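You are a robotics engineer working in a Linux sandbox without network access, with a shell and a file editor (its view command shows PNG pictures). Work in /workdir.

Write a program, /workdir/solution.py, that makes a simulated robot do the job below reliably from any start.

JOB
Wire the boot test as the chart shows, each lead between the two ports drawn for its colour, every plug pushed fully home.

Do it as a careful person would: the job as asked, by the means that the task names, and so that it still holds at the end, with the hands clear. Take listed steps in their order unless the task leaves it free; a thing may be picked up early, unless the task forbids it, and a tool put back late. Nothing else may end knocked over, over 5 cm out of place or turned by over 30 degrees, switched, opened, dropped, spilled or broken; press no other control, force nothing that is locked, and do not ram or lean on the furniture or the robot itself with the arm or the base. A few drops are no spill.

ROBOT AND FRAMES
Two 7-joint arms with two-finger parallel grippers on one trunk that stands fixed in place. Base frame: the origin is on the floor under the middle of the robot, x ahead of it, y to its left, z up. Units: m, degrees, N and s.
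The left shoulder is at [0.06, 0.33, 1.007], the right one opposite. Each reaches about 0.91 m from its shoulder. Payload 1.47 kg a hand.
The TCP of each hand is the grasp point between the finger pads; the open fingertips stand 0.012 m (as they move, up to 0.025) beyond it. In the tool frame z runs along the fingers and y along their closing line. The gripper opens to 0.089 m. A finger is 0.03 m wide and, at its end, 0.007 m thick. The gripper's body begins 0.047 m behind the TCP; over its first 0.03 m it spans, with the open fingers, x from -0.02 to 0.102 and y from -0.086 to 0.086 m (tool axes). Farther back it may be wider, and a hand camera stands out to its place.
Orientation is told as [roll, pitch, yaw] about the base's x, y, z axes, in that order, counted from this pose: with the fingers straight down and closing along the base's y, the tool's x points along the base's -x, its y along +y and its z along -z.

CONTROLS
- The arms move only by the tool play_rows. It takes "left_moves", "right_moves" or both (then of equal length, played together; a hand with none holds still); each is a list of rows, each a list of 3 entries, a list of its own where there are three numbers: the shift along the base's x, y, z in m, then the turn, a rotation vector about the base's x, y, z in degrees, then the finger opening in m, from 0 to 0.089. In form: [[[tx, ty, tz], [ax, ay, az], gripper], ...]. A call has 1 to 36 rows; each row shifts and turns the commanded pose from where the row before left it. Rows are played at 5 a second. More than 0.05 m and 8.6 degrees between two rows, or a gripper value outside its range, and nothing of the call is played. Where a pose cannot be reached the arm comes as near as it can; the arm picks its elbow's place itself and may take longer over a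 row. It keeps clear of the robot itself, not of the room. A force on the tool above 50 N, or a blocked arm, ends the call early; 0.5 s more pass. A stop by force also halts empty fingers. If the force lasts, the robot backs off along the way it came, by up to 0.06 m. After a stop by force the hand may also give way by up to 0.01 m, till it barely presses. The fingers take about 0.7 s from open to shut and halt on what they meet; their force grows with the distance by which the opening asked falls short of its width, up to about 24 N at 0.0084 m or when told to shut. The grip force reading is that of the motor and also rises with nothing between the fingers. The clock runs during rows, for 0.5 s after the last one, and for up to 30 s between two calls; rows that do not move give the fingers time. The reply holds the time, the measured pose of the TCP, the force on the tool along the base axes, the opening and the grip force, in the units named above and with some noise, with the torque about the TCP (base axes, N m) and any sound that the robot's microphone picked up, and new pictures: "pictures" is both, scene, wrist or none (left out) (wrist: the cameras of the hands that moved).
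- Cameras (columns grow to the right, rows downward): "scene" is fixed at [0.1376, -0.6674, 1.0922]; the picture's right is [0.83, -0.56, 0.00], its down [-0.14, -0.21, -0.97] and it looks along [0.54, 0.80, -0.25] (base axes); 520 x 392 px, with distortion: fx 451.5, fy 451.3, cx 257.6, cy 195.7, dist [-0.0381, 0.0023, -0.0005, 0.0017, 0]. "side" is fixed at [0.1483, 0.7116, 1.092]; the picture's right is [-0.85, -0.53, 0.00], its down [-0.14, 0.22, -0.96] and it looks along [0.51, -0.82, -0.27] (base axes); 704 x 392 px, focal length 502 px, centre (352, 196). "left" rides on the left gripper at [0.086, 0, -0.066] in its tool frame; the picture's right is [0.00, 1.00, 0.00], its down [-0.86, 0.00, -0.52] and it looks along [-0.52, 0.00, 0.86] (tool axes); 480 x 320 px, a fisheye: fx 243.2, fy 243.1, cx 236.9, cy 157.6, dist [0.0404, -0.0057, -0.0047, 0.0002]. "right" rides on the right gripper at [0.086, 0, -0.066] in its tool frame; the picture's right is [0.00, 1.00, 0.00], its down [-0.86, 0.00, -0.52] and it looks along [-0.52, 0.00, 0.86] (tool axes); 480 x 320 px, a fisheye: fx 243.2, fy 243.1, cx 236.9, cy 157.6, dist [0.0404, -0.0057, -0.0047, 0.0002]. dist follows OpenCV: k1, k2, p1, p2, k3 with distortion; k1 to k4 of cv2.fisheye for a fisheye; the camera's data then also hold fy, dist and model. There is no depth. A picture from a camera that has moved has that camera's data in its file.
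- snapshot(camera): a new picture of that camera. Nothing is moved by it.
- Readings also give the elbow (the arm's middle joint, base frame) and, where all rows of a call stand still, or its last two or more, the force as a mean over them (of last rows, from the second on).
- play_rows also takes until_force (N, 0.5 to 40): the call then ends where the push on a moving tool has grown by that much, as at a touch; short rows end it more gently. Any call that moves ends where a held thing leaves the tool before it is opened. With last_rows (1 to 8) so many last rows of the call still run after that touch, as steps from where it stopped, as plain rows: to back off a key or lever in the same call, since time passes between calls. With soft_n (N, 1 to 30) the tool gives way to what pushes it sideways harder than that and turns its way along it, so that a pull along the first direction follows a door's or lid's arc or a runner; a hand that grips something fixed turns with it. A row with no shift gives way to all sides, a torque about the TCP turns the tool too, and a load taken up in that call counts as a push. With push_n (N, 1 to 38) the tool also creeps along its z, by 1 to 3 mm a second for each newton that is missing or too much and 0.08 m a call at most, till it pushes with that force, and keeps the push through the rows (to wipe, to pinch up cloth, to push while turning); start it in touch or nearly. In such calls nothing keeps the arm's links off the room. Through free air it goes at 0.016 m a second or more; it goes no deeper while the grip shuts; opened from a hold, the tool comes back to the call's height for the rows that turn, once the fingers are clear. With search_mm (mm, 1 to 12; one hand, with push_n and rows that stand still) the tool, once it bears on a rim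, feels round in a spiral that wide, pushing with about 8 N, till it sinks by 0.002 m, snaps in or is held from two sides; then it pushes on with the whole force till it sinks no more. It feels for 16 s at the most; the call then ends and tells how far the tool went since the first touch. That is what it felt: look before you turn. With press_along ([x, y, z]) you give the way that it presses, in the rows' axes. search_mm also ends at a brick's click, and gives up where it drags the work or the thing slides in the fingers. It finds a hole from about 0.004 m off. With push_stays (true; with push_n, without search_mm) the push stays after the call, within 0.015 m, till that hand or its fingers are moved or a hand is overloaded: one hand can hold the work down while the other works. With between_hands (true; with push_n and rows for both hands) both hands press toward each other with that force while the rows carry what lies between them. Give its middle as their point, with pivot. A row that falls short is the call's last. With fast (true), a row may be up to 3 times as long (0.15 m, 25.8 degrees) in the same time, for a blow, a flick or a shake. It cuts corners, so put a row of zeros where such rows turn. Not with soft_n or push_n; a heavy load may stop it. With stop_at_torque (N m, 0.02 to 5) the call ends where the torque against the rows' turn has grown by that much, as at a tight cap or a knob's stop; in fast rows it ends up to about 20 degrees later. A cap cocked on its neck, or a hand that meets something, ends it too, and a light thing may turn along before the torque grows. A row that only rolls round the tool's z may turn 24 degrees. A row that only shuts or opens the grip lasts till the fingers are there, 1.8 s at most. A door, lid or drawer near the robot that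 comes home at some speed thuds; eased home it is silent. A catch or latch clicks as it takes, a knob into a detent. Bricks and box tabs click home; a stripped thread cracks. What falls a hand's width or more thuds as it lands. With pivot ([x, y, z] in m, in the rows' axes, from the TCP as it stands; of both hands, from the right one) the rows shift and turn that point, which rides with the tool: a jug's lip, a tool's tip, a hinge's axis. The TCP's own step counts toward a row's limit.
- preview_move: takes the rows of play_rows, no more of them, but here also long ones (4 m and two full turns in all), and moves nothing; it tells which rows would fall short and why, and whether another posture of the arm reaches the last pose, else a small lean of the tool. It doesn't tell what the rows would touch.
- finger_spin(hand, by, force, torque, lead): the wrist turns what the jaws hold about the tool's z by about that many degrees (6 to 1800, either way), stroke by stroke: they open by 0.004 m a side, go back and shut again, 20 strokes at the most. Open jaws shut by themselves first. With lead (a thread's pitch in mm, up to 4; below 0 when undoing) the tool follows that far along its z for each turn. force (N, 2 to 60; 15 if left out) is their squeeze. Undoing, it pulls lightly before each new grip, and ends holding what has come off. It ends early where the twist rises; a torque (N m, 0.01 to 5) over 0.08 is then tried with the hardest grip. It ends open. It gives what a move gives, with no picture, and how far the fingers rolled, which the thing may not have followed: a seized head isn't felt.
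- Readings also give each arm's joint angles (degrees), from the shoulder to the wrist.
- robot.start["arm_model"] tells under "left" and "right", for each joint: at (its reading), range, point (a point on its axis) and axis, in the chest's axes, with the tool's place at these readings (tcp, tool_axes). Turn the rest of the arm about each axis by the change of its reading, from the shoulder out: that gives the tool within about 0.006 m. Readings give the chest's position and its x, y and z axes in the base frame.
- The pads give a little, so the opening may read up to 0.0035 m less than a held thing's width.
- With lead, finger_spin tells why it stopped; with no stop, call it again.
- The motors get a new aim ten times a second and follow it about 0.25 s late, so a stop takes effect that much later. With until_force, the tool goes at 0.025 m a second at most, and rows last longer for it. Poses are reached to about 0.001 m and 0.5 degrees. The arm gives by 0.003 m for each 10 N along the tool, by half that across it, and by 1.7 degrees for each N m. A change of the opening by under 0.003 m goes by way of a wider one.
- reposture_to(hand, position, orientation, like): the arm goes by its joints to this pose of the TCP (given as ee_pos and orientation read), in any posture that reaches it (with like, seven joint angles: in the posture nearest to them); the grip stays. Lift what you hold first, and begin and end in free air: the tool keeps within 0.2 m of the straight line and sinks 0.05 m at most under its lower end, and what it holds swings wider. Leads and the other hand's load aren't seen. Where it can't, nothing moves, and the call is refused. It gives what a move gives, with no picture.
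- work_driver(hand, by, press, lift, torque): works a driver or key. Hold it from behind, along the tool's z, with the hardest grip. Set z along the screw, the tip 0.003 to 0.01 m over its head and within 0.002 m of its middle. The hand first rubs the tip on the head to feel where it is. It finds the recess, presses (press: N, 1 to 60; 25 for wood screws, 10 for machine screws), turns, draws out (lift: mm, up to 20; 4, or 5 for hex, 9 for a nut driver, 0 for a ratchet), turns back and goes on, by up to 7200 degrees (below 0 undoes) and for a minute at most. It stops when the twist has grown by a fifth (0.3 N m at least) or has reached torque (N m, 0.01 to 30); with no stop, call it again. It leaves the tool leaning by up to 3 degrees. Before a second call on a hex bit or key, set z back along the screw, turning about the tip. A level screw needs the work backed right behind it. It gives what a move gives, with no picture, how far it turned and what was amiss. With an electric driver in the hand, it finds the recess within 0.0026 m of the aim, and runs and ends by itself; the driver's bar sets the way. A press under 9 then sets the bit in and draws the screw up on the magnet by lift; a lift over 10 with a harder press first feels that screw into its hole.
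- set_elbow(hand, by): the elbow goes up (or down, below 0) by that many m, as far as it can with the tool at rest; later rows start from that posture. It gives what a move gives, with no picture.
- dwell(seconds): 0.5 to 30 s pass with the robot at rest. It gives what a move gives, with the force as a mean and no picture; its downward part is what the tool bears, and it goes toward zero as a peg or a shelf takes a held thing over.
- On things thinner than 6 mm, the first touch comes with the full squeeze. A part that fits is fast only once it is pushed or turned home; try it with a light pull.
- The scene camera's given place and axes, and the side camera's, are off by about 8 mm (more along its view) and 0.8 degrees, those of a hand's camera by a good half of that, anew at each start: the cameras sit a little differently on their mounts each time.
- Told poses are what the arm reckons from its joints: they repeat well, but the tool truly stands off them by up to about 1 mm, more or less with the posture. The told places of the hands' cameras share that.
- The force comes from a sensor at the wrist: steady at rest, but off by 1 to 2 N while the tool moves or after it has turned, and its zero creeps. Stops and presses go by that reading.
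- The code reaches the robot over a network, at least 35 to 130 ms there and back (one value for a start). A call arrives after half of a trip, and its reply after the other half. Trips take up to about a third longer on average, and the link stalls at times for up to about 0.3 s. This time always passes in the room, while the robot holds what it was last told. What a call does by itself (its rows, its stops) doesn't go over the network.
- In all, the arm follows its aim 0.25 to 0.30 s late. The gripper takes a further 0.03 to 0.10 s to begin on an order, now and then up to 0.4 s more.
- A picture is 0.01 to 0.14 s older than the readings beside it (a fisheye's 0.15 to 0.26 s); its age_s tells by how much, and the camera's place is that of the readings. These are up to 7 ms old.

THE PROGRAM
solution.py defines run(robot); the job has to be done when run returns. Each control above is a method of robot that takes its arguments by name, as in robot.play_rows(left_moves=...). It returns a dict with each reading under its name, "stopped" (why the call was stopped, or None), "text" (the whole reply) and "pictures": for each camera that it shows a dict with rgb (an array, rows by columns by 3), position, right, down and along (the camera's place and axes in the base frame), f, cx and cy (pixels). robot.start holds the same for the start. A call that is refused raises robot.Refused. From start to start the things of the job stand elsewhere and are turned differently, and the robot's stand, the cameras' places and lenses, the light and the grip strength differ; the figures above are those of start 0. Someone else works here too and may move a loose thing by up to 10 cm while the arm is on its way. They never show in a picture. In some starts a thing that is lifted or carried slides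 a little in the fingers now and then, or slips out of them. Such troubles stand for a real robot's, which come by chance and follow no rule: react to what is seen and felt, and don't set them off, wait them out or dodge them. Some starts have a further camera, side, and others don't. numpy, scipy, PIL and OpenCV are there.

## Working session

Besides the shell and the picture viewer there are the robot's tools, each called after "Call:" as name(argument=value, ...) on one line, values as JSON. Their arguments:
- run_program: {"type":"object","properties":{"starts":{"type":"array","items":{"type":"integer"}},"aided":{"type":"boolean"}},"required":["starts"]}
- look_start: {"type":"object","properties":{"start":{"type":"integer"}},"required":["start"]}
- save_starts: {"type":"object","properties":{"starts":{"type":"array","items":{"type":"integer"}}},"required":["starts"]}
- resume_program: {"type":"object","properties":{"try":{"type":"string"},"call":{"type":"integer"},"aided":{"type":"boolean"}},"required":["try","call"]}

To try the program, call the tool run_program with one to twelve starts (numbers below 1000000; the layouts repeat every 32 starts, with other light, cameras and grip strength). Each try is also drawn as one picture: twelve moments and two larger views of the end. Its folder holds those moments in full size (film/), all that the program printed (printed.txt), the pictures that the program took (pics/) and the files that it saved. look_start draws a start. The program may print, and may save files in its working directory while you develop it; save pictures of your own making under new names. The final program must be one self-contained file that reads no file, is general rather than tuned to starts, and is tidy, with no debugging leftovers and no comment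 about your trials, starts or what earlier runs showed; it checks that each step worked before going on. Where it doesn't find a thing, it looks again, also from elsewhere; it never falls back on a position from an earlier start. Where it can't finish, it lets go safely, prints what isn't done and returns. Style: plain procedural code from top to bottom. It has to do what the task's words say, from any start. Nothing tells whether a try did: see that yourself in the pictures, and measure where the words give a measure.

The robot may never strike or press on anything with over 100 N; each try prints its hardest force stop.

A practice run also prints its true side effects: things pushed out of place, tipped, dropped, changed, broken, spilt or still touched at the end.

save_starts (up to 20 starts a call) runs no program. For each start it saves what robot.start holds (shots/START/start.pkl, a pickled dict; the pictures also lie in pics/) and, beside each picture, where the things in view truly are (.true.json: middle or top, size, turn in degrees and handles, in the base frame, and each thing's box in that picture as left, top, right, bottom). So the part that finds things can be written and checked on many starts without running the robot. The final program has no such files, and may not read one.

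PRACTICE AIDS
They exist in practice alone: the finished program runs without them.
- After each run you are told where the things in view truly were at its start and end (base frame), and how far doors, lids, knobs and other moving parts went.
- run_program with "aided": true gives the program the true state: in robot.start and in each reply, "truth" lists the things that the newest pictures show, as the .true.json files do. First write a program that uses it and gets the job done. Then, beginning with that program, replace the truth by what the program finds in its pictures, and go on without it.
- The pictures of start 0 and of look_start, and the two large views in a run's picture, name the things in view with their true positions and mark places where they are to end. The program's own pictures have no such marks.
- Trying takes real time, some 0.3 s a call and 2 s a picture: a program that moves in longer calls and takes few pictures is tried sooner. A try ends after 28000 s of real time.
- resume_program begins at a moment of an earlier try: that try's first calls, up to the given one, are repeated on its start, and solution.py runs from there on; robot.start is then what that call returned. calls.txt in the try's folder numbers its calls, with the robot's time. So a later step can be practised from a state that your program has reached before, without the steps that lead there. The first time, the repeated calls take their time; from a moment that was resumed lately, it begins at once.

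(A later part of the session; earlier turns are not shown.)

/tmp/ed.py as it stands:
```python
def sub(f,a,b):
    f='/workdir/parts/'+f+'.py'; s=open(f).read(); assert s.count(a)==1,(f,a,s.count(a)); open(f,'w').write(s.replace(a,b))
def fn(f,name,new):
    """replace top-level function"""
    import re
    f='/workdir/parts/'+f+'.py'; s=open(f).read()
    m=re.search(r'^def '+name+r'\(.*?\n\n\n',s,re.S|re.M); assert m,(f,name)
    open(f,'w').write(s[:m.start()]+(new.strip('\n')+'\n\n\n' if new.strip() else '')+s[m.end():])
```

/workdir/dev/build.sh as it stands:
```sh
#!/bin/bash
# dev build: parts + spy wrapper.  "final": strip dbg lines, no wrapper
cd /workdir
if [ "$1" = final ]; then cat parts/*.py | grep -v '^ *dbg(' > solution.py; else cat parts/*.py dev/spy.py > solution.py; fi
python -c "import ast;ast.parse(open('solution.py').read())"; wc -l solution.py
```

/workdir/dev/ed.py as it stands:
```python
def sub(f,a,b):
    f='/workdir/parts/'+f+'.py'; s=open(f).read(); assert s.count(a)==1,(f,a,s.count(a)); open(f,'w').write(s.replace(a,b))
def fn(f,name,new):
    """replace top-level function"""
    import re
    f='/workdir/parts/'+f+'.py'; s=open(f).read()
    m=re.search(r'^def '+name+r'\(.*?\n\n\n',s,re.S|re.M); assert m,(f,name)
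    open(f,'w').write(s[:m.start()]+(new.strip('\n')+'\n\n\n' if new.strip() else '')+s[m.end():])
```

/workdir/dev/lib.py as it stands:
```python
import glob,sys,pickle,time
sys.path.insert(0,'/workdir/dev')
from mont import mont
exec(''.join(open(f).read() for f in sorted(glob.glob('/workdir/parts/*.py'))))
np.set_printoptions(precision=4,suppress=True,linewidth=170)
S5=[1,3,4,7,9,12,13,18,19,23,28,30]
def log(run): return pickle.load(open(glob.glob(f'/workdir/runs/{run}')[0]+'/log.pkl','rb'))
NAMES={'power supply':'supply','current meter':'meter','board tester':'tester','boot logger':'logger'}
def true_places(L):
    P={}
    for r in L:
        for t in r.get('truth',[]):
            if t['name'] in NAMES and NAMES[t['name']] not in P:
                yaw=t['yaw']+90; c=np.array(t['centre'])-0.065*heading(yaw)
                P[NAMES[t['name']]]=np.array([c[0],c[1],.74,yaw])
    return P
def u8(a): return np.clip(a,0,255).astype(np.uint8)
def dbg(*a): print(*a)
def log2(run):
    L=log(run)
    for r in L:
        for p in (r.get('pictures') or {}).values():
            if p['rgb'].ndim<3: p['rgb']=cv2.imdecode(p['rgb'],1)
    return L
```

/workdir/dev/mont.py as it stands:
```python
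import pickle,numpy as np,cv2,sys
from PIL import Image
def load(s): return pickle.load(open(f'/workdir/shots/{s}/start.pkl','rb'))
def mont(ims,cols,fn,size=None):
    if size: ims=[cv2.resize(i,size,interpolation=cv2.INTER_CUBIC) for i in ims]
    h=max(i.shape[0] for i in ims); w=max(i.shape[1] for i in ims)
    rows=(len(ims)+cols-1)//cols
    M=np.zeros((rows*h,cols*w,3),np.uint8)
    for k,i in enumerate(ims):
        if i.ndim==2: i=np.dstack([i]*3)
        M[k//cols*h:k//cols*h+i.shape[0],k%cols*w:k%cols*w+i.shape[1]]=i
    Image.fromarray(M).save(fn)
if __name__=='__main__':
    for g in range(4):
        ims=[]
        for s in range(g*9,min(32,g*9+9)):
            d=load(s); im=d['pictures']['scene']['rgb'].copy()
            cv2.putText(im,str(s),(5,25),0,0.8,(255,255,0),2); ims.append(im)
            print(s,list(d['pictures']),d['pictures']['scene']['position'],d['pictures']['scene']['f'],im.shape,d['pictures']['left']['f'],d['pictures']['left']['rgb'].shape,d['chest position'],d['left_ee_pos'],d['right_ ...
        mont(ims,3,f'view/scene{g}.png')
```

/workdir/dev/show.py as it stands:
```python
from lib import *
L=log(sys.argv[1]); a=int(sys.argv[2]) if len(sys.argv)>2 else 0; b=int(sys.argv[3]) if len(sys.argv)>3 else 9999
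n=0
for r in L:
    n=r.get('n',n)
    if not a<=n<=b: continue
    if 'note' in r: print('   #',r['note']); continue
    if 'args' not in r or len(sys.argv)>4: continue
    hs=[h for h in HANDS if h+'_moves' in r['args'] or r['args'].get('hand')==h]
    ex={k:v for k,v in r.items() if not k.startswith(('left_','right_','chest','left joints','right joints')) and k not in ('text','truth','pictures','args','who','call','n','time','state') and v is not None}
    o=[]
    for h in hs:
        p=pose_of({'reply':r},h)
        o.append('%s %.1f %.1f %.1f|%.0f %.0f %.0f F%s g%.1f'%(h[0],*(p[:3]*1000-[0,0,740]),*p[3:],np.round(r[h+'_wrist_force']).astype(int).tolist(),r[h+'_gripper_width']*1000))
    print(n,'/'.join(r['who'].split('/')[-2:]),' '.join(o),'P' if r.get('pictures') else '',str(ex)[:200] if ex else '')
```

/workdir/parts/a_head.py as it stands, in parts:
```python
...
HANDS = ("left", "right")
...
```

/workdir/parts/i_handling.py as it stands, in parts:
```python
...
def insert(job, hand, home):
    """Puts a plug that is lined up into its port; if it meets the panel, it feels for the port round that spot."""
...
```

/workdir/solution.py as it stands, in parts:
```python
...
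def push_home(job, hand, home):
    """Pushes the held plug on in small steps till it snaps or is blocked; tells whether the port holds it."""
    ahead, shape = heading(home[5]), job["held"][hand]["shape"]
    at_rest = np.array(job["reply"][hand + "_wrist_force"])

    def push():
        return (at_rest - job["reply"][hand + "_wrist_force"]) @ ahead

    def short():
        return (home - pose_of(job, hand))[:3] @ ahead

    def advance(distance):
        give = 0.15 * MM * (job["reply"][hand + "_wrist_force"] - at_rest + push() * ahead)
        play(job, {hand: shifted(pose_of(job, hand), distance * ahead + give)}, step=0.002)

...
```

```bash
cd /workdir; python dev/show.py 027_start128 180 228 | cut -c1-130
```

```text
180 look/move l 575.2 242.1 109.8|0 8 20 F[0, 1, 1] g88.7 r 575.2 -257.4 109.0|-0 8 -20 F[0, 0, 0] g88.7 P 
   # lead white [([-176.0, 10.0], 93, 0.9), ([-154.0, -307.0], -86, 0.88)] {'l': ([0.0, -15.0], 0, 0, -4), 'r': ([0.0, 0.0], 0, 0,
   # lead black [([-208.0, 161.0], 91, 0.8), ([-204.0, -313.0], -90, 0.85)] {'l': ([0.0, 0.0], 0, 0, -11), 'r': ([0.0, 0.0], 0, 0,
   # hinder wb cross 
   # HANDLE white None lr
181 cruise/move l 525.1 99.6 123.6|-0 -15 93 F[3, 3, 5] g50.0  
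182 look/move l 525.3 98.9 65.6|0 -15 93 F[3, 3, 5] g50.0 P 
   # close left [([0.524, 0.1219, 0.7457], 93.0, 0.88)]
   # grasp ([0.0, -15.0, 93.0], 0, 0.029, -4)
183 pinch/move l 525.0 100.7 56.7|-0 -15 93 F[3, 2, 5] g28.8  
184 pinch/move l 524.7 109.1 22.1|0 -15 93 F[0, 0, 0] g28.8  
185 take/pinch l 524.5 115.3 3.4|0 -15 93 F[0, 0, 1] g28.8  
   # landed [0.1309, 0.2005, 0.3781]
186 pinch/grip l 524.6 115.2 3.7|0 -15 93 F[0, 0, 2] g17.3  
187 cruise/move r 545.6 -187.9 123.9|0 -0 -86 F[0, 0, 0] g50.0  
188 look/move r 545.7 -188.0 64.1|0 0 -86 F[0, 0, 0] g50.0 P 
   # close right [([0.5465, -0.1953, 0.7457], -86.3, 0.91)]
   # grasp ([0.0, 0.0, -86.0], 0, 0.029, -11)
189 pinch/move r 546.2 -187.8 54.1|-0 0 -87 F[0, 0, 0] g28.8  
190 pinch/move r 546.2 -188.9 18.6|0 0 -86 F[0, 0, 0] g28.8  
191 take/pinch r 546.2 -188.5 -0.1|0 0 -86 F[0, 0, 1] g28.8  
   # landed [0.1518, -0.2286, 0.731]
192 pinch/grip r 546.0 -188.4 0.2|0 0 -86 F[0, 0, 1] g16.7  
193 raise_hands/move l 524.1 115.8 48.6|0 -15 92 F[0, 0, 0] g16.7 r 546.1 -188.8 48.4|0 -0 -86 F[0, 0, 0] g16.7  
194 lift_clear/move l 524.7 114.9 49.5|0 -15 92 F[0, 0, 0] g16.7 r 546.8 -188.0 49.3|0 -0 -86 F[0, 0, 0] g16.7  
195 raise_hands/move l 524.6 114.6 108.6|0 -15 92 F[0, 0, 0] g16.7 r 545.9 -188.2 109.2|0 -0 -86 F[0, 0, 0] g16.7  
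196 line_up/move l 599.6 -93.3 86.1|0 -15 0 F[-3, -3, -5] g17.3 r 578.4 -264.2 116.2|0 -0 -10 F[0, 0, 0] g17.3  
197 line_up/move l 627.9 -94.3 41.3|0 -15 0 F[-2, -3, -5] g17.3 r 608.6 -263.5 71.2|0 0 -10 F[0, 0, 0] g17.3  
198 look/move l 659.5 -93.5 41.7|0 -15 -0 F[-2, -3, -5] g17.3 P 
   # inhand left tester DATA [0.0, -15.0, -0.0] [-2.7, -0.4, -2.6] -90.0 89 0.0173
   # port tester DATA 0.9388 [0.3253, 0.439]
199 insert/move l 659.3 -94.7 40.7|0 -15 -0 F[-2, -3, -5] g17.3  
200 insert/push_home l 672.5 -94.6 40.4|0 -15 -0 F[-2, 0, 0] g17.3  {'stopped': "stopped in row 8 (left hand): the force on the to
   # push 6.0 -0.9 set()
201 push_home/advance l 672.6 -94.5 41.2|0 -15 -0 F[-6, 0, 0] g17.3  
   # push 6.0 3.2 set()
202 push_home/advance l 672.7 -94.8 41.3|0 -14 -0 F[-11, 1, 1] g17.3  
   # push 5.8 8.7 set()
203 push_home/advance l 673.6 -95.9 41.6|0 -14 -0 F[-14, 2, 1] g17.3  
   # push 4.9 11.5 set()
204 push_home/advance l 673.7 -96.1 41.7|0 -14 -1 F[-18, 1, 1] g17.3  
   # push 4.8 15.4 set()
205 push_home/advance l 674.0 -96.3 41.7|0 -13 -0 F[-23, 2, 1] g17.3  
   # push 4.5 20.9 set()
206 push_home/advance l 675.3 -93.9 44.7|-0 -15 -1 F[0, -5, -3] g16.7  
   # NOSNAP 3.2 -2.2
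207 push_home/advance l 675.2 -93.9 44.8|-0 -15 -0 F[-1, -4, -3] g16.7  
208 insert/move l 661.9 -91.1 39.6|0 -15 0 F[0, 0, 0] g16.7  
209 insert/push_home l 673.3 -92.5 38.0|0 -15 0 F[-2, 0, -1] g16.7  {'stopped': "stopped in row 7 (left hand): the force on the to
   # push 6.2 1.7 set()
210 push_home/advance l 673.4 -92.9 38.3|0 -15 0 F[-7, 2, 0] g16.7  
   # push 6.0 7.6 set()
211 push_home/advance l 673.7 -93.8 38.1|0 -14 0 F[-12, 2, 1] g16.7  
   # push 5.7 11.9 set()
212 push_home/advance l 673.9 -94.8 37.7|0 -14 0 F[-17, 2, 3] g17.3  
   # push 5.5 17.3 set()
213 push_home/advance l 674.0 -95.3 37.8|0 -14 0 F[-22, 3, 4] g17.3  
   # push 5.4 22.5 set()
214 push_home/advance l 673.5 -91.0 40.2|0 -15 0 F[-2, 0, 0] g17.3  
   # NOSNAP 5.9 2.3
215 push_home/advance l 673.4 -90.9 40.3|0 -15 0 F[-1, 0, 0] g17.3  
216 insert/move l 658.5 -93.4 44.2|0 -15 0 F[0, 0, 0] g17.3  
217 insert/push_home l 677.3 -95.4 44.4|0 -15 -0 F[1, -1, 0] g17.3  {'stopped': "stopped in row 9 (left hand): the force on the to
   # push 0.3 -1.4 set()
218 push_home/advance l 677.3 -95.5 44.6|0 -15 -0 F[-5, 1, 2] g17.3  
   # push 0.3 5.1 set()
219 push_home/advance l 677.9 -95.5 44.5|0 -15 -0 F[-10, 2, 3] g17.3  
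   # push -0.3 9.8 set()
220 push_home/advance l 681.6 -95.4 44.5|0 -15 -0 F[-8, 1, 2] g17.3  {'heard': 'snap'}
   # push -4.0 8.3 {'snap'}
221 push_home/advance l 682.7 -95.4 44.5|0 -15 -0 F[-10, 1, 2] g17.3  
   # firm -5.1 9.4
222 push_home/advance l 682.6 -95.4 44.3|0 -15 -0 F[-4, -1, 0] g17.3  
223 release/grip l 684.3 -94.0 45.4|0 -15 -0 F[0, 0, 0] g26.8  
224 release/move l 666.7 -94.3 113.3|-0 -15 -0 F[0, 0, 0] g26.8  
225 cruise/move l 570.0 113.1 123.8|0 -0 45 F[1, 2, 3] g26.8  
226 line_up/move r 592.6 -176.9 82.7|0 0 -3 F[0, 0, 0] g16.7  
227 line_up/move r 622.1 -177.2 37.9|0 0 -3 F[0, 0, 0] g16.7  
228 look/move r 653.1 -178.8 37.6|-0 -0 -3 F[0, 0, 0] g16.7 P 
   # inhand right logger DATA [-0.0, -0.0, -3.0] [1.5, 0.4, 0.9] -93.0 90 0.0167
   # port logger DATA 0.9571 [0.1676, -0.5586]
```

```bash
cd /workdir/dev; python /dev/stdin <<'P'
import sys; sys.path.insert(0,'/workdir/dev')
from lib import *
import os
A=[];B=[];C=[]
for d in sorted(glob.glob('/workdir/runs/027*')+glob.glob('/workdir/runs/018*')):
    L=[r for r in log(os.path.basename(d)) if 'args' in r]
    for a,b in zip(L,L[1:]):
        for h in HANDS:
            if h+'_moves' not in b['args']: continue
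            fa,fb=np.array(a[h+'_wrist_force']),np.array(b[h+'_wrist_force'])
            if b['args'].get('until_force')==10: A.append((np.linalg.norm(fa),np.linalg.norm(fb)))
            if b['args'].get('until_force')==7: B.append((round(np.linalg.norm(fa),1),fa.tolist(),fb.tolist(),d[-3:],b['n']))
A=np.array(A); print(A[np.argsort(-A[:,0])][:12].round(1).tolist()); print(np.percentile(A,[50,90,99],axis=0))
for x in sorted(B)[::-1][:14]: print(x)
L=[r for r in log('027_start128') if r.get('n')==200][0]; print(L['text'][:900])
P
```

```text
[[6.5, 0.1], [6.2, 0.5], [6.2, 0.2], [5.9, 0.6], [5.7, 0.2], [5.2, 0.1], [5.0, 0.1], [4.8, 0.2], [4.6, 0.1], [4.4, 0.3], [4.4, 0.6], [4.3, 0.4]]
[[0.6481 0.2449]
 [2.5962 0.4583]
 [5.9569 0.6488]]
(np.float64(7.0), [-3.1, -2.2, -5.9], [2.4, -0.3, -1.1], '128', 149)
(np.float64(6.6), [-2.5, -2.6, -5.5], [2.0, -0.2, -1.0], '128', 260)
(np.float64(6.5), [-2.8, -2.9, -5.1], [3.1, -1.3, -1.4], '128', 31)
(np.float64(6.2), [-2.4, -2.9, -4.9], [-1.5, 0.3, -0.2], '128', 200)
(np.float64(5.5), [2.2, -3.6, -3.5], [2.4, 2.1, -1.5], 't90', 213)
(np.float64(5.3), [2.2, -3.6, -3.2], [2.4, 0.1, -1.1], 't90', 135)
(np.float64(5.2), [2.6, -2.5, -3.8], [1.0, 0.9, -0.6], 't90', 93)
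(np.float64(5.2), [2.4, -2.9, -3.6], [1.6, 0.9, -0.4], 't90', 174)
(np.float64(5.2), [-0.4, -5.1, -0.8], [1.0, 0.9, -0.8], 't91', 119)
(np.float64(4.6), [-0.6, -4.5, -0.6], [1.6, 0.7, -1.1], 't91', 236)
(np.float64(4.6), [-0.6, -4.6, -0.2], [2.0, 0.3, -1.2], 't91', 159)
(np.float64(4.3), [-0.4, -4.3, -0.3], [2.3, 0.9, -1.4], 't91', 198)
(np.float64(3.5), [-0.3, -2.3, 2.6], [-1.4, -0.6, -0.1], '108', 110)
(np.float64(3.4), [3.0, -0.7, 1.4], [2.2, 0.5, -0.8], '182', 44)
time: 402.4
left_ee_pos: [0.6661, -0.0946, 0.8046]
left_orientation: [0.1, -14.9, -0.3]
left_wrist_force: [-1.5, 0.3, -0.2]
left_ft_torque: [-0.03, -0.02, -0.02]
left_gripper_width: 0.0173
left_finger_force: 27.7
left_joint angles: [34.6, 57.8, 4.8, 59.8, -16.7, 51.6, -134.4]
left_elbow: [0.2851, 0.17, 1.119]
right_ee_pos: [0.6083, -0.2636, 0.8363]
right_orientation: [0.0, 0.1, -9.9]
right_wrist_force: [0.3, 0.0, -0.1]
right_ft_torque: [0.01, 0.03, 0.02]
right_gripper_width: 0.0173
right_finger_force: 28.5
right_joint angles: [6.4, 24.4, 0.5, 107.1, -0.2, 48.6, -163.0]
right_elbow: [0.2281, -0.311, 1.2519]
left joints allow a turn about the tool's z of: [50.0, -340.0]
chest position: [-0.0, -0.0001, 1.0069]
chest axes: [[1.0, 0.0, 0.0], [0.0, 1.0, 0.0], [0.0, 0.0, 1.0]]
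stopped in row 8 (left hand): the force on the tool changed by as much as was asked; the commanded pose now lies on the
```

```bash
cd /workdir/dev; python /dev/stdin <<'P'
import sys; sys.path.insert(0,'/workdir/dev')
from lib import *
import os
M=[]
for d in sorted(glob.glob('/workdir/runs/01[0-8]*')+glob.glob('/workdir/runs/027*')):
    if not os.path.exists(d+'/log.pkl'): continue
    L=[r for r in log(os.path.basename(d)) if 'args' in r and ('cruise' in r['who'] or 'look_closely/look' in r['who'] or 'survey' in r['who'] or 'look_at_ports' in r['who'])]
    if L: M.append(max((round(float(np.linalg.norm(r[h+'_wrist_force'])),1),d[-11:],r['n']) for r in L for h in HANDS if h+'_moves' in r['args']))
print(len(M),sorted(M)[::-1][:12], np.median([m[0] for m in M]))
P
```

```text
85 [(7.5, '016_start72', 151), (7.2, '014_start29', 146), (6.5, '27_start128', 286), (6.3, '014_start31', 161), (6.2, '017_start87', 236), (6.1, '18_start108', 938), (5.9, '018_start90', 19), (5.6, '013_start16', 128), (5.3, '018_start91', 88), (5.3, '/010_start5', 77), (5.0, '/012_start6', 164), (4.7, '/010_start6', 143)] 2.1
```

```bash
cd /workdir/dev; cat > /tmp/e.py <<'P'
from ed import *
sub('i_handling','''    at_rest = np.array(job["reply"][hand + "_wrist_force"])
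''','')
sub('i_handling','''        return (at_rest - job["reply"][hand + "_wrist_force"]) @ ahead''','''        return -ahead @ job["reply"][hand + "_wrist_force"]''')
sub('i_handling','''(job["reply"][hand + "_wrist_force"] - at_rest + push() * ahead)''','''(job["reply"][hand + "_wrist_force"] + push() * ahead)''')
P
python /tmp/e.py; cd ..; dev/build.sh final; awk 'length>120{print FNR": "length}' solution.py; sed -n '/^def push_home/,/^def plug_in/p' solution.py; rm -rf /tmp/parts_v6; cp -r parts /tmp/parts_v6; cp solution.py /tmp/solution_v6.py
```

```text
1362 solution.py
def push_home(job, hand, home):
    """Pushes the held plug on in small steps till it snaps or is blocked; tells whether the port holds it."""
    ahead, shape = heading(home[5]), job["held"][hand]["shape"]

    def push():
        return -ahead @ job["reply"][hand + "_wrist_force"]

    def short():
        return (home - pose_of(job, hand))[:3] @ ahead

    def advance(distance):
        give = 0.15 * MM * (job["reply"][hand + "_wrist_force"] + push() * ahead)
        play(job, {hand: shifted(pose_of(job, hand), distance * ahead + give)}, step=0.002)

    job["heard"].discard("snap")
    play(job, {hand: shifted(home, 0.006 * ahead)}, step=0.003, until_force=7)
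    touch = short()
    for _ in range(14):
        if "snap" in job["heard"] or hand not in job["held"] or push() > 20 or touch - short() > shape["pin"] + 0.01:
            break
        if touch > shape["rim"] and touch - short() < 0.003 and push() > 5:
            # The tip stands on the panel; a harder push would twist the plug in the fingers.
            return False
        advance(0.003)
    # The snap comes a little before the port's bottom. Without a snap, a light pull tells whether the plug is in.
    advance(ARM_GIVE * ((13.5 if "snap" in job["heard"] else -12) - push()))
    holds = "snap" in job["heard"] or push() < -3
    advance(-ARM_GIVE * push())
    return holds


def insert(job, hand, home):
    """Puts a plug that is lined up into its port; if it meets the panel, it feels for the port round that spot."""
    port = job["held"][hand]["port"]
    clear = -(job["held"][hand]["shape"]["pin"] + 0.01) * heading(home[5])
    view, = look(job, {hand: shifted(home, clear)})
    if port_is_ahead(job, view, port) or job["doubts"].count(port) >= 2:
        job["entered"].add(port)
        for aside, down in FEELS:
            aim = shifted(home, MM * tool_axes(*home[3:]) @ [0, aside, down])
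            if hand not in job["held"] or not move(job, {hand: shifted(aim, clear)}, step=0.008):
                break
            if push_home(job, hand, aim):
                job["wired"].add(port)
                release(job, hand)
                return True
    else:
        job["doubts"].append(port)
    move(job, {hand: shifted(pose_of(job, hand), clear)}, step=0.008)
    return False


def plug_in(job):
```

Call:
run_program(starts=[160,138,139,142,143,144,145,147,148,149,152,246])

```text
start 160: the program ran to its end; ended at 469 s after 243 calls; force stops 0; side effects: none; picture: runs/028_start160/film.png
truly, at the start (base frame, m): red lead middle [0.643, 0.083, 0.742]; red plug middle [0.637, 0.249, 0.746], turned 2.0 degrees; red plug middle [0.65, -0.083, 0.746], turned -178.0 degrees; yellow lead middle [0.637, -0.08, 0.742]; yellow plug middle [0.612, 0.084, 0.746], turned 9.0 degrees; yellow plug middle [0.661, -0.244, 0.746], turned -171.0 degrees; white lead middle [0.595, 0.028, 0.742]; white plug middle [0.607, 0.19, 0.744], turned -5.0 degrees; white plug middle [0.582, -0.134, 0.744], turned 175.0 degrees; black lead middle [0.494, 0.036, 0.742]; black plug middle [0.491, 0.282, 0.746], turned 1.0 degrees; black plug middle [0.497, -0.21, 0.746], turned -179.0 degrees; power supply middle [0.747, 0.252, 0.795], turned -90.0 degrees; current meter middle [0.765, 0.112, 0.788], turned -90.0 degrees
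truly, at the end (base frame, m): red lead middle [0.591, 0.182, 0.769]; red plug middle [0.675, 0.224, 0.782], turned -90.0 degrees; red plug middle [0.694, 0.14, 0.782], turned -90.0 degrees; yellow lead middle [0.6, 0.041, 0.769]; yellow plug middle [0.694, 0.084, 0.782], turned -91.0 degrees; yellow plug middle [0.693, 0.012, 0.782], turned -89.0 degrees; white lead middle [0.596, -0.134, 0.77]; white plug middle [0.69, -0.096, 0.782], turned -90.0 degrees; white plug middle [0.683, -0.18, 0.782], turned -93.0 degrees; black lead middle [0.582, 0.114, 0.759]; black plug middle [0.675, 0.28, 0.782], turned -90.0 degrees; black plug middle [0.693, -0.042, 0.782], turned -90.0 degrees; power supply middle [0.747, 0.252, 0.795], turned -90.0 degrees; boot logger middle [0.758, -0.184, 0.788], turned -93.0 degrees; address label middle [0.73, -0.335, 0.815], turned -90.0 degrees; current meter middle [0.766, 0.112, 0.788], turned -90.0 degrees
truly, parts that move: brown mailer left inner wall turns from 90 (shut) to 0 (open) degrees: -0 at the start, -0 to -0 on the way, -0 at the end
All eight plugs are home.

start 138: the program ran to its end; ended at 484 s after 236 calls; force stops 0; side effects: none; picture: runs/028_start138/film.png
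truly, at the start (base frame, m): red lead middle [0.591, 0.017, 0.742]; red plug middle [0.596, 0.183, 0.746], turned -2.0 degrees; red plug middle [0.586, -0.149, 0.746], turned 178.0 degrees; yellow lead middle [0.563, -0.152, 0.742]; yellow plug middle [0.557, 0.014, 0.746], turned 2.0 degrees; yellow plug middle [0.568, -0.318, 0.746], turned -178.0 degrees; white lead middle [0.496, 0.008, 0.742]; white plug middle [0.498, 0.17, 0.744], turned -1.0 degrees; white plug middle [0.494, -0.155, 0.744], turned 179.0 degrees; black lead middle [0.492, -0.076, 0.743]; black plug middle [0.539, 0.165, 0.746], turned -8.0 degrees; black plug middle [0.474, -0.322, 0.746], turned 172.0 degrees; power supply middle [0.715, 0.195, 0.795], turned -90.0 degrees; current meter middle [0.715, 0.062, 0.788], turned -90.0 degrees; boot logger middle [0.693, -0.236, 0.788], turned -89.0 degrees; board tester middle [0.715, -0.091, 0.782], turned -90.0 degrees
truly, at the end (base frame, m): red lead middle [0.549, 0.132, 0.77]; red plug middle [0.643, 0.167, 0.782], turned -90.0 degrees; red plug middle [0.643, 0.09, 0.782], turned -90.0 degrees; yellow lead middle [0.549, -0.007, 0.77]; yellow plug middle [0.643, 0.034, 0.782], turned -90.0 degrees; yellow plug middle [0.643, -0.037, 0.782], turned -90.0 degrees; white lead middle [0.54, -0.186, 0.772]; white plug middle [0.639, -0.145, 0.782], turned -90.0 degrees; white plug middle [0.617, -0.237, 0.782], turned -88.0 degrees; black lead middle [0.538, 0.062, 0.759]; black plug middle [0.643, 0.223, 0.782], turned -90.0 degrees; black plug middle [0.643, -0.091, 0.782], turned -90.0 degrees; boot logger middle [0.693, -0.236, 0.788], turned -89.0 degrees; address label middle [0.68, -0.385, 0.815], turned -90.0 degrees; power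 supply middle [0.715, 0.195, 0.795], turned -90.0 degrees; current meter middle [0.715, 0.062, 0.788], turned -90.0 degrees
truly, parts that move: brown mailer left inner wall turns from 90 (shut) to 0 (open) degrees: -0 at the start, -0 to -0 on the way, -0 at the end; brown mailer left wall top turns from 90 (shut) to 0 (open) degrees: -0 at the start, -0 to -0 on the way, -0 at the end; brown mailer left front ear turns from 90 (shut) to 0 (open) degrees: -0 at the start, -0 to -0 on the way, -0 at the end
All eight plugs are home.

start 139: the program ran to its end; ended at 379 s after 188 calls; force stops 0; side effects: none; picture: runs/028_start139/film.png
truly, at the start (base frame, m): red lead middle [0.598, 0.075, 0.742]; red plug middle [0.573, 0.239, 0.746], turned 8.0 degrees; red plug middle [0.622, -0.089, 0.746], turned -172.0 degrees; yellow lead middle [0.587, -0.149, 0.742]; yellow plug middle [0.575, 0.016, 0.746], turned 4.0 degrees; yellow plug middle [0.599, -0.315, 0.746], turned -176.0 degrees; white lead middle [0.508, -0.088, 0.742]; white plug middle [0.526, 0.074, 0.744], turned -6.0 degrees; white plug middle [0.49, -0.249, 0.744], turned 174.0 degrees; black lead middle [0.453, -0.116, 0.742]; black plug middle [0.45, 0.129, 0.746], turned 1.0 degrees; black plug middle [0.457, -0.363, 0.746], turned -179.0 degrees; power supply middle [0.715, 0.195, 0.795], turned -90.0 degrees; current meter middle [0.715, 0.062, 0.788], turned -90.0 degrees; back rest middle [0.675, 0.425, 0.79], turned -90.0 degrees; address label middle [0.68, -0.385, 0.815], turned -90.0 degrees
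truly, at the end (base frame, m): red lead middle [0.549, 0.131, 0.771]; red plug middle [0.643, 0.167, 0.782], turned -90.0 degrees; red plug middle [0.643, 0.09, 0.782], turned -90.0 degrees; yellow lead middle [0.549, -0.006, 0.77]; yellow plug middle [0.643, 0.034, 0.782], turned -90.0 degrees; yellow plug middle [0.643, -0.037, 0.782], turned -90.0 degrees; white lead middle [0.548, -0.186, 0.772]; white plug middle [0.64, -0.145, 0.782], turned -90.0 degrees; white plug middle [0.637, -0.233, 0.782], turned -93.0 degrees; black lead middle [0.539, 0.061, 0.759]; black plug middle [0.643, 0.223, 0.782], turned -90.0 degrees; black plug middle [0.643, -0.091, 0.782], turned -90.0 degrees; address label middle [0.68, -0.385, 0.815], turned -90.0 degrees; boot logger middle [0.713, -0.237, 0.788], turned -93.0 degrees; power supply middle [0.715, 0.195, 0.795], turned -90.0 degrees; current meter middle [0.715, 0.062, 0.788], turned -90.0 degrees
truly, parts that move: brown mailer left inner wall turns from 90 (shut) to 0 (open) degrees: -0 at the start, -0 to -0 on the way, -0 at the end; brown mailer left wall top turns from 90 (shut) to 0 (open) degrees: -0 at the start, -0 to -0 on the way, -0 at the end; brown mailer left front ear turns from 90 (shut) to 0 (open) degrees: -0 at the start, -0 to -0 on the way, -0 at the end; brown mailer left outer wall turns from 90 (shut) to 0 (open) degrees: -0 at the start, -0 to -0 on the way, -0 at the end
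All eight plugs are home.

start 142: the program ran to its end; ended at 486 s after 241 calls; force stops 0; side effects: none; picture: runs/028_start142/film.png
truly, at the start (base frame, m): red lead middle [0.644, 0.115, 0.742]; red plug middle [0.644, 0.281, 0.746], turned 0.0 degrees; red plug middle [0.644, -0.051, 0.746], turned 180.0 degrees; yellow lead middle [0.583, 0.05, 0.742]; yellow plug middle [0.557, 0.214, 0.746], turned 9.0 degrees; yellow plug middle [0.61, -0.114, 0.746], turned -171.0 degrees; white lead middle [0.522, -0.095, 0.742]; white plug middle [0.531, 0.067, 0.744], turned -3.0 degrees; white plug middle [0.513, -0.258, 0.744], turned 177.0 degrees; black lead middle [0.521, -0.063, 0.743]; black plug middle [0.505, 0.182, 0.746], turned 7.0 degrees; black plug middle [0.561, -0.307, 0.746], turned -173.0 degrees; boot logger middle [0.724, -0.197, 0.788], turned -105.0 degrees; power supply middle [0.765, 0.245, 0.795], turned -90.0 degrees; address label middle [0.73, -0.335, 0.815], turned -90.0 degrees; current meter middle [0.765, 0.112, 0.788], turned -90.0 degrees
truly, at the end (base frame, m): red lead middle [0.599, 0.182, 0.769]; red plug middle [0.693, 0.217, 0.782], turned -90.0 degrees; red plug middle [0.693, 0.139, 0.782], turned -90.0 degrees; yellow lead middle [0.6, 0.042, 0.77]; yellow plug middle [0.694, 0.083, 0.782], turned -90.0 degrees; yellow plug middle [0.693, 0.013, 0.782], turned -90.0 degrees; white lead middle [0.583, -0.118, 0.767]; white plug middle [0.69, -0.095, 0.782], turned -90.0 degrees; white plug middle [0.651, -0.177, 0.781], turned -105.0 degrees; black lead middle [0.588, 0.112, 0.759]; black plug middle [0.693, 0.273, 0.782], turned -90.0 degrees; black plug middle [0.693, -0.041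, 0.782], turned -90.0 degrees; boot logger middle [0.724, -0.197, 0.788], turned -105.0 degrees; address label middle [0.73, -0.335, 0.815], turned -90.0 degrees; power supply middle [0.765, 0.245, 0.795], turned -90.0 degrees; current meter middle [0.766, 0.112, 0.788], turned -90.0 degrees
truly, parts that move: brown mailer left inner wall turns from 90 (shut) to 0 (open) degrees: -0 at the start, -0 to -0 on the way, -0 at the end; brown mailer left wall top turns from 90 (shut) to 0 (open) degrees: -0 at the start, -0 to -0 on the way, -0 at the end
All eight plugs are home.

start 143: the program ran to its end; ended at 424 s after 212 calls; force stops 0; side effects: none; picture: runs/028_start143/film.png
truly, at the start (base frame, m): red lead middle [0.628, 0.132, 0.742]; red plug middle [0.618, 0.297, 0.746], turned 3.0 degrees; red plug middle [0.638, -0.034, 0.746], turned -177.0 degrees; yellow lead middle [0.617, -0.03, 0.742]; yellow plug middle [0.616, 0.135, 0.746], turned 1.0 degrees; yellow plug middle [0.619, -0.196, 0.746], turned -179.0 degrees; white lead middle [0.546, -0.063, 0.742]; white plug middle [0.533, 0.099, 0.744], turned 4.0 degrees; white plug middle [0.558, -0.225, 0.744], turned -176.0 degrees; black lead middle [0.502, 0.034, 0.742]; black plug middle [0.526, 0.279, 0.746], turned -6.0 degrees; black plug middle [0.479, -0.211, 0.746], turned 174.0 degrees
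truly, at the end (base frame, m): red lead middle [0.598, 0.186, 0.77]; red plug middle [0.691, 0.225, 0.782], turned -90.0 degrees; red plug middle [0.693, 0.14, 0.782], turned -90.0 degrees; yellow lead middle [0.599, 0.043, 0.77]; yellow plug middle [0.693, 0.084, 0.782], turned -90.0 degrees; yellow plug middle [0.693, 0.013, 0.782], turned -90.0 degrees; white lead middle [0.582, -0.12, 0.771]; white plug middle [0.689, -0.095, 0.782], turned -90.0 degrees; white plug middle [0.65, -0.179, 0.782], turned -101.0 degrees; black lead middle [0.59, 0.115, 0.759]; black plug middle [0.691, 0.28, 0.782], turned -90.0 degrees; black plug middle [0.693, -0.041, 0.782], turned -90.0 degrees; boot logger middle [0.724, -0.194, 0.788], turned -101.0 degrees; address label middle [0.73, -0.335, 0.815], turned -90.0 degrees; power supply middle [0.763, 0.252, 0.795], turned -90.0 degrees; current meter middle [0.765, 0.112, 0.788], turned -90.0 degrees
truly, parts that move: brown mailer left inner wall turns from 90 (shut) to 0 (open) degrees: -0 at the start, -0 to -0 on the way, -0 at the end; brown mailer left wall top turns from 90 (shut) to 0 (open) degrees: -0 at the start, -0 to -0 on the way, -0 at the end; brown mailer left front ear turns from 90 (shut) to 0 (open) degrees: -0 at the start, -0 to -0 on the way, -0 at the end; brown mailer left outer wall turns from 90 (shut) to 0 (open) degrees: -0 at the start, -0 to -0 on the way, -0 at the end
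All eight plugs are home.

start 144: the program ran to its end; ended at 648 s after 314 calls; force stops 0; side effects: none; picture: runs/028_start144/film.png
truly, at the start (base frame, m): red lead middle [0.589, 0.035, 0.742]; red plug middle [0.589, 0.201, 0.746], turned 0.0 degrees; red plug middle [0.589, -0.131, 0.746], turned -180.0 degrees; yellow lead middle [0.566, -0.059, 0.742]; yellow plug middle [0.55, 0.106, 0.746], turned 5.0 degrees; yellow plug middle [0.582, -0.224, 0.746], turned -175.0 degrees; white lead middle [0.51, -0.116, 0.742]; white plug middle [0.496, 0.046, 0.744], turned 5.0 degrees; white plug middle [0.524, -0.278, 0.744], turned -175.0 degrees; black lead middle [0.495, -0.004, 0.742]; black plug middle [0.535, 0.238, 0.746], turned -7.0 degrees; black plug middle [0.474, -0.25, 0.746], turned 173.0 degrees; power supply middle [0.715, 0.195, 0.795], turned -90.0 degrees; current meter middle [0.715, 0.062, 0.788], turned -90.0 degrees; board tester middle [0.715, -0.091, 0.782], turned -90.0 degrees; back rest middle [0.675, 0.425, 0.79], turned -90.0 degrees
truly, at the end (base frame, m): red lead middle [0.549, 0.132, 0.77]; red plug middle [0.643, 0.167, 0.782], turned -90.0 degrees; red plug middle [0.643, 0.09, 0.782], turned -90.0 degrees; yellow lead middle [0.549, -0.007, 0.77]; yellow plug middle [0.643, 0.034, 0.782], turned -90.0 degrees; yellow plug middle [0.643, -0.037, 0.782], turned -90.0 degrees; white lead middle [0.549, -0.187, 0.772]; white plug middle [0.64, -0.145, 0.782], turned -90.0 degrees; white plug middle [0.64, -0.231, 0.782], turned -90.0 degrees; black lead middle [0.538, 0.062, 0.759]; black plug middle [0.643, 0.223, 0.782], turned -90.0 degrees; black plug middle [0.643, -0.091, 0.782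], turned -90.0 degrees; address label middle [0.68, -0.385, 0.815], turned -90.0 degrees; power supply middle [0.715, 0.195, 0.795], turned -90.0 degrees; boot logger middle [0.715, -0.231, 0.788], turned -90.0 degrees; current meter middle [0.715, 0.062, 0.788], turned -90.0 degrees
truly, parts that move: brown mailer left inner wall turns from 90 (shut) to 0 (open) degrees: -0 at the start, -0 to -0 on the way, -0 at the end; brown mailer left wall top turns from 90 (shut) to 0 (open) degrees: -0 at the start, -0 to -0 on the way, -0 at the end
All eight plugs are home.

start 145: the program ran to its end; ended at 525 s after 264 calls; force stops 0; side effects: none; picture: runs/028_start145/film.png
truly, at the start (base frame, m): red lead middle [0.588, 0.161, 0.742]; red plug middle [0.58, 0.326, 0.746], turned 3.0 degrees; red plug middle [0.598, -0.005, 0.746], turned -175.0 degrees; yellow lead middle [0.519, -0.053, 0.742]; yellow plug middle [0.486, 0.11, 0.746], turned 8.0 degrees; yellow plug middle [0.541, -0.217, 0.746], turned -178.0 degrees; white lead middle [0.542, 0.052, 0.745]; white plug middle [0.569, 0.211, 0.744], turned -4.0 degrees; white plug middle [0.493, -0.102, 0.745], turned 161.0 degrees; black lead middle [0.572, 0.009, 0.742]; black plug middle [0.504, 0.248, 0.746], turned 15.0 degrees; black plug middle [0.634, -0.23, 0.746], turned -163.0 degrees; address label middle [0.68, -0.285, 0.815], turned -90.0 degrees; boot logger middle [0.715, -0.131, 0.788], turned -90.0 degrees; brown mailer left inner wall middle [0.547, -0.377, 0.741], turned to -0.0 degrees (shut 90.0, open 0.0); board tester middle [0.715, 0.009, 0.782], turned -90.0 degrees
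truly, at the end (base frame, m): red lead middle [0.541, 0.233, 0.768]; red plug middle [0.628, 0.272, 0.782], turned -91.0 degrees; red plug middle [0.642, 0.19, 0.782], turned -90.0 degrees; yellow lead middle [0.549, 0.096, 0.769]; yellow plug middle [0.643, 0.134, 0.782], turned -90.0 degrees; yellow plug middle [0.644, 0.063, 0.782], turned -90.0 degrees; white lead middle [0.55, -0.086, 0.77]; white plug middle [0.64, -0.045, 0.782], turned -91.0 degrees; white plug middle [0.64, -0.131, 0.782], turned -90.0 degrees; black lead middle [0.534, 0.164, 0.759]; black plug middle [0.63, 0.328, 0.782], turned -92.0 degrees; black plug middle [0.644, 0.009, 0.782], turned -90.0 degrees; power supply middle [0.701, 0.298, 0.795], turned -91.0 degrees; address label middle [0.68, -0.285, 0.815], turned -90.0 degrees; boot logger middle [0.715, -0.131, 0.788], turned -90.0 degrees; current meter middle [0.715, 0.162, 0.788], turned -90.0 degrees
truly, parts that move: brown mailer left inner wall turns from 90 (shut) to 0 (open) degrees: -0 at the start, -0 to -0 on the way, -0 at the end; brown mailer left wall top turns from 90 (shut) to 0 (open) degrees: -0 at the start, -0 to -0 on the way, -0 at the end; brown mailer left front ear turns from 90 (shut) to 0 (open) degrees: -0 at the start, -0 to -0 on the way, -0 at the end; brown mailer left outer wall turns from 90 (shut) to 0 (open) degrees: -0 at the start, -0 to -0 on the way, -0 at the end
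All eight plugs are home.

start 147: the program ran to its end; ended at 473 s after 236 calls; force stops 0; side effects: none; picture: runs/028_start147/film.png
truly, at the start (base frame, m): red lead middle [0.548, 0.04, 0.746]; red plug middle [0.52, 0.199, 0.746], turned -4.0 degrees; red plug middle [0.616, -0.11, 0.746], turned -157.0 degrees; yellow lead middle [0.569, -0.054, 0.747]; yellow plug middle [0.598, 0.103, 0.746], turned -23.0 degrees; yellow plug middle [0.613, -0.209, 0.746], turned -154.0 degrees; white lead middle [0.541, -0.117, 0.742]; white plug middle [0.525, 0.044, 0.744], turned 6.0 degrees; white plug middle [0.557, -0.279, 0.744], turned -174.0 degrees; black lead middle [0.49, -0.11, 0.742]; black plug middle [0.481, 0.135, 0.746], turned 2.0 degrees; black plug middle [0.498, -0.356, 0.746], turned -178.0 degrees; power supply middle [0.708, 0.203, 0.795], turned -89.0 degrees; current meter middle [0.715, 0.062, 0.788], turned -90.0 degrees; boot logger middle [0.715, -0.231, 0.788], turned -90.0 degrees; address label middle [0.68, -0.385, 0.815], turned -90.0 degrees
truly, at the end (base frame, m): red lead middle [0.546, 0.131, 0.772]; red plug middle [0.637, 0.174, 0.782], turned -89.0 degrees; red plug middle [0.643, 0.09, 0.782], turned -90.0 degrees; yellow lead middle [0.549, -0.004, 0.771]; yellow plug middle [0.643, 0.034, 0.782], turned -90.0 degrees; yellow plug middle [0.643, -0.037, 0.782], turned -90.0 degrees; white lead middle [0.549, -0.187, 0.772]; white plug middle [0.64, -0.145, 0.782], turned -90.0 degrees; white plug middle [0.639, -0.231, 0.782], turned -90.0 degrees; black lead middle [0.537, 0.065, 0.759]; black plug middle [0.636, 0.23, 0.782], turned -89.0 degrees; black plug middle [0.643, -0.091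, 0.782], turned -90.0 degrees; address label middle [0.68, -0.385, 0.815], turned -90.0 degrees; power supply middle [0.708, 0.203, 0.795], turned -89.0 degrees; boot logger middle [0.715, -0.231, 0.788], turned -90.0 degrees; current meter middle [0.715, 0.062, 0.788], turned -90.0 degrees
truly, parts that move: brown mailer left inner wall turns from 90 (shut) to 0 (open) degrees: -0 at the start, -0 to -0 on the way, -0 at the end; brown mailer left wall top turns from 90 (shut) to 0 (open) degrees: -0 at the start, -0 to -0 on the way, -0 at the end; brown mailer left outer wall turns from 90 (shut) to 0 (open) degrees: -0 at the start, -0 to -0 on the way, -0 at the end
All eight plugs are home.

start 148: the program ran to its end; ended at 477 s after 237 calls; force stops 0; side effects: none; picture: runs/028_start148/film.png
truly, at the start (base frame, m): red lead middle [0.595, 0.065, 0.744]; red plug middle [0.546, 0.223, 0.746], turned 13.0 degrees; red plug middle [0.648, -0.092, 0.746], turned -165.0 degrees; yellow lead middle [0.596, 0.078, 0.742]; yellow plug middle [0.618, 0.242, 0.746], turned -3.0 degrees; yellow plug middle [0.584, -0.086, 0.746], turned -176.0 degrees; white lead middle [0.557, -0.114, 0.742]; white plug middle [0.537, 0.048, 0.744], turned 7.0 degrees; white plug middle [0.576, -0.275, 0.744], turned -173.0 degrees; black lead middle [0.513, -0.04, 0.742]; black plug middle [0.506, 0.206, 0.746], turned 2.0 degrees; black plug middle [0.521, -0.286, 0.746], turned -178.0 degrees; address label middle [0.73, -0.335, 0.815], turned -90.0 degrees; brown mailer left inner wall middle [0.597, -0.427, 0.741], turned to -0.0 degrees (shut 90.0, open 0.0); boot logger middle [0.761, -0.19, 0.788], turned -95.0 degrees; brown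 mailer left wall top middle [0.597, -0.459, 0.741], turned to -0.0 degrees (shut 90.0, open 0.0)
truly, at the end (base frame, m): red lead middle [0.599, 0.182, 0.77]; red plug middle [0.693, 0.217, 0.782], turned -90.0 degrees; red plug middle [0.694, 0.14, 0.782], turned -90.0 degrees; yellow lead middle [0.6, 0.043, 0.77]; yellow plug middle [0.694, 0.084, 0.782], turned -90.0 degrees; yellow plug middle [0.693, 0.013, 0.782], turned -90.0 degrees; white lead middle [0.598, -0.134, 0.771]; white plug middle [0.69, -0.095, 0.782], turned -91.0 degrees; white plug middle [0.686, -0.183, 0.782], turned -95.0 degrees; black lead middle [0.589, 0.112, 0.759]; black plug middle [0.693, 0.273, 0.782], turned -90.0 degrees; black plug middle [0.693, -0.041, 0.782], turned -90.0 degrees; address label middle [0.73, -0.335, 0.815], turned -90.0 degrees; boot logger middle [0.762, -0.19, 0.788], turned -95.0 degrees; power supply middle [0.765, 0.245, 0.795], turned -90.0 degrees; current meter middle [0.766, 0.112, 0.788], turned -90.0 degrees
truly, parts that move: brown mailer left inner wall turns from 90 (shut) to 0 (open) degrees: -0 at the start, -0 to -0 on the way, -0 at the end; brown mailer left wall top turns from 90 (shut) to 0 (open) degrees: -0 at the start, -0 to -0 on the way, -0 at the end; brown mailer left front ear turns from 90 (shut) to 0 (open) degrees: -0 at the start, -0 to -0 on the way, -0 at the end
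All eight plugs are home.

start 149: the program ran to its end; ended at 489 s after 236 calls; force stops 0; side effects: none; picture: runs/028_start149/film.png
truly, at the start (base frame, m): red lead middle [0.547, 0.047, 0.747]; red plug middle [0.514, 0.209, 0.746], turned 3.0 degrees; red plug middle [0.608, -0.106, 0.746], turned -152.0 degrees; yellow lead middle [0.565, 0.065, 0.742]; yellow plug middle [0.581, 0.23, 0.746], turned -7.0 degrees; yellow plug middle [0.549, -0.1, 0.746], turned 174.0 degrees; white lead middle [0.492, -0.126, 0.742]; white plug middle [0.48, 0.036, 0.744], turned 4.0 degrees; white plug middle [0.503, -0.288, 0.744], turned -176.0 degrees; black lead middle [0.457, -0.04, 0.742]; black plug middle [0.456, 0.205, 0.746], turned 0.0 degrees; black plug middle [0.458, -0.287, 0.746], turned -180.0 degrees; power supply middle [0.705, 0.25, 0.795], turned -87.0 degrees; current meter middle [0.715, 0.112, 0.788], turned -90.0 degrees
truly, at the end (base frame, m): red lead middle [0.544, 0.179, 0.77]; red plug middle [0.634, 0.219, 0.782], turned -87.0 degrees; red plug middle [0.643, 0.14, 0.782], turned -90.0 degrees; yellow lead middle [0.549, 0.043, 0.77]; yellow plug middle [0.643, 0.084, 0.782], turned -90.0 degrees; yellow plug middle [0.643, 0.013, 0.782], turned -90.0 degrees; white lead middle [0.545, -0.134, 0.772]; white plug middle [0.639, -0.095, 0.782], turned -91.0 degrees; white plug middle [0.632, -0.182, 0.782], turned -92.0 degrees; black lead middle [0.533, 0.11, 0.759]; black plug middle [0.632, 0.275, 0.782], turned -87.0 degrees; black plug middle [0.643, -0.041, 0.782], turned -90.0 degrees; address label middle [0.68, -0.335, 0.815], turned -90.0 degrees; boot logger middle [0.708, -0.184, 0.788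], turned -92.0 degrees; power supply middle [0.705, 0.25, 0.795], turned -87.0 degrees; current meter middle [0.715, 0.112, 0.788], turned -90.0 degrees
truly, parts that move: brown mailer left inner wall turns from 90 (shut) to 0 (open) degrees: -0 at the start, -0 to -0 on the way, -0 at the end; brown mailer left wall top turns from 90 (shut) to 0 (open) degrees: -0 at the start, -0 to -0 on the way, -0 at the end; brown mailer left outer wall turns from 90 (shut) to 0 (open) degrees: -0 at the start, -0 to -0 on the way, -0 at the end; brown mailer left front ear turns from 90 (shut) to 0 (open) degrees: -0 at the start, -0 to -0 on the way, -0 at the end
All eight plugs are home.

start 152: the program ran to its end; ended at 481 s after 230 calls; force stops 0; side effects: none; picture: runs/028_start152/film.png
truly, at the start (base frame, m): red lead middle [0.558, -0.093, 0.742]; red plug middle [0.548, 0.072, 0.746], turned 3.0 degrees; red plug middle [0.567, -0.259, 0.746], turned -177.0 degrees; yellow lead middle [0.512, -0.207, 0.742]; yellow plug middle [0.518, -0.041, 0.746], turned -2.0 degrees; yellow plug middle [0.507, -0.372, 0.746], turned 178.0 degrees; white lead middle [0.468, -0.136, 0.742]; white plug middle [0.503, 0.023, 0.744], turned -12.0 degrees; white plug middle [0.434, -0.294, 0.744], turned 168.0 degrees; black lead middle [0.397, -0.125, 0.742]; black plug middle [0.391, 0.12, 0.746], turned 2.0 degrees; black plug middle [0.404, -0.371, 0.746], turned -178.0 degrees; address label middle [0.63, -0.485, 0.815], turned -90.0 degrees; boot logger middle [0.662, -0.343, 0.788], turned -93.0 degrees; power supply middle [0.665, 0.095, 0.795], turned -90.0 degrees; current meter middle [0.665, -0.038, 0.788], turned -90.0 degrees
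truly, at the end (base frame, m): red lead middle [0.499, 0.031, 0.77]; red plug middle [0.593, 0.067, 0.782], turned -90.0 degrees; red plug middle [0.593, -0.01, 0.782], turned -90.0 degrees; yellow lead middle [0.499, -0.107, 0.77]; yellow plug middle [0.593, -0.066, 0.782], turned -90.0 degrees; yellow plug middle [0.593, -0.137, 0.782], turned -90.0 degrees; white lead middle [0.499, -0.292, 0.769]; white plug middle [0.59, -0.245, 0.782], turned -90.0 degrees; white plug middle [0.587, -0.339, 0.782], turned -92.0 degrees; black lead middle [0.489, -0.037, 0.759]; black plug middle [0.593, 0.123, 0.782], turned -90.0 degrees; black plug middle [0.593, -0.191, 0.782], turned -90.0 degrees; address label middle [0.63, -0.485, 0.815], turned -90.0 degrees; boot logger middle [0.662, -0.343, 0.788], turned -93.0 degrees; power supply middle [0.665, 0.095, 0.795], turned -90.0 degrees; current meter middle [0.665, -0.038, 0.788], turned -90.0 degrees
truly, parts that move: brown mailer left inner wall turns from 90 (shut) to 0 (open) degrees: -0 at the start, -0 to -0 on the way, -0 at the end; brown mailer left wall top turns from 90 (shut) to 0 (open) degrees: -0 at the start, -0 to -0 on the way, -0 at the end; brown mailer left outer wall turns from 90 (shut) to 0 (open) degrees: -0 at the start, -0 to -0 on the way, -0 at the end
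All eight plugs are home.

start 246: the program ran to its end; ended at 455 s after 220 calls; force stops 0; side effects: none; picture: runs/028_start246/film.png
truly, at the start (base frame, m): red lead middle [0.612, 0.087, 0.742]; red plug middle [0.613, 0.253, 0.746], turned 0.0 degrees; red plug middle [0.611, -0.079, 0.746], turned 180.0 degrees; yellow lead middle [0.578, -0.018, 0.742]; yellow plug middle [0.575, 0.148, 0.746], turned 1.0 degrees; yellow plug middle [0.581, -0.184, 0.746], turned -179.0 degrees; white lead middle [0.533, 0.055, 0.742]; white plug middle [0.534, 0.218, 0.744], turned 0.0 degrees; white plug middle [0.533, -0.107, 0.744], turned -180.0 degrees; black lead middle [0.501, -0.08, 0.742]; black plug middle [0.466, 0.164, 0.746], turned 9.0 degrees; black plug middle [0.54, -0.324, 0.746], turned -171.0 degrees; boot logger middle [0.696, -0.198, 0.788], turned -105.0 degrees; address label middle [0.68, -0.335, 0.815], turned -90.0 degrees; board tester middle [0.715, -0.041, 0.782], turned -90.0 degrees; power supply middle [0.715, 0.245, 0.795], turned -90.0 degrees
truly, at the end (base frame, m): red lead middle [0.549, 0.182, 0.77]; red plug middle [0.643, 0.217, 0.782], turned -90.0 degrees; red plug middle [0.643, 0.14, 0.782], turned -90.0 degrees; yellow lead middle [0.549, 0.042, 0.77]; yellow plug middle [0.643, 0.084, 0.782], turned -90.0 degrees; yellow plug middle [0.643, 0.013, 0.782], turned -90.0 degrees; white lead middle [0.542, -0.124, 0.77]; white plug middle [0.639, -0.095, 0.782], turned -90.0 degrees; white plug middle [0.625, -0.179, 0.782], turned -105.0 degrees; black lead middle [0.539, 0.113, 0.759]; black plug middle [0.643, 0.273, 0.782], turned -90.0 degrees; black plug middle [0.643, -0.041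, 0.782], turned -90.0 degrees; boot logger middle [0.698, -0.198, 0.788], turned -105.0 degrees; address label middle [0.68, -0.335, 0.815], turned -90.0 degrees; power supply middle [0.715, 0.245, 0.795], turned -90.0 degrees; current meter middle [0.715, 0.112, 0.788], turned -90.0 degrees
truly, parts that move: brown mailer left inner wall turns from 90 (shut) to 0 (open) degrees: -0 at the start, -0 to -0 on the way, -0 at the end; brown mailer left wall top turns from 90 (shut) to 0 (open) degrees: -0 at the start, -0 to -0 on the way, -0 at the end; brown mailer left outer wall turns from 90 (shut) to 0 (open) degrees: -0 at the start, -0 to -0 on the way, -0 at the end; brown mailer left front ear turns from 90 (shut) to 0 (open) degrees: -0 at the start, -0 to -0 on the way, -0 at the end
All eight plugs are home.
```

```bash
cd /workdir; cmp solution.py /tmp/solution_v6.py
```

```text
(no output)
```

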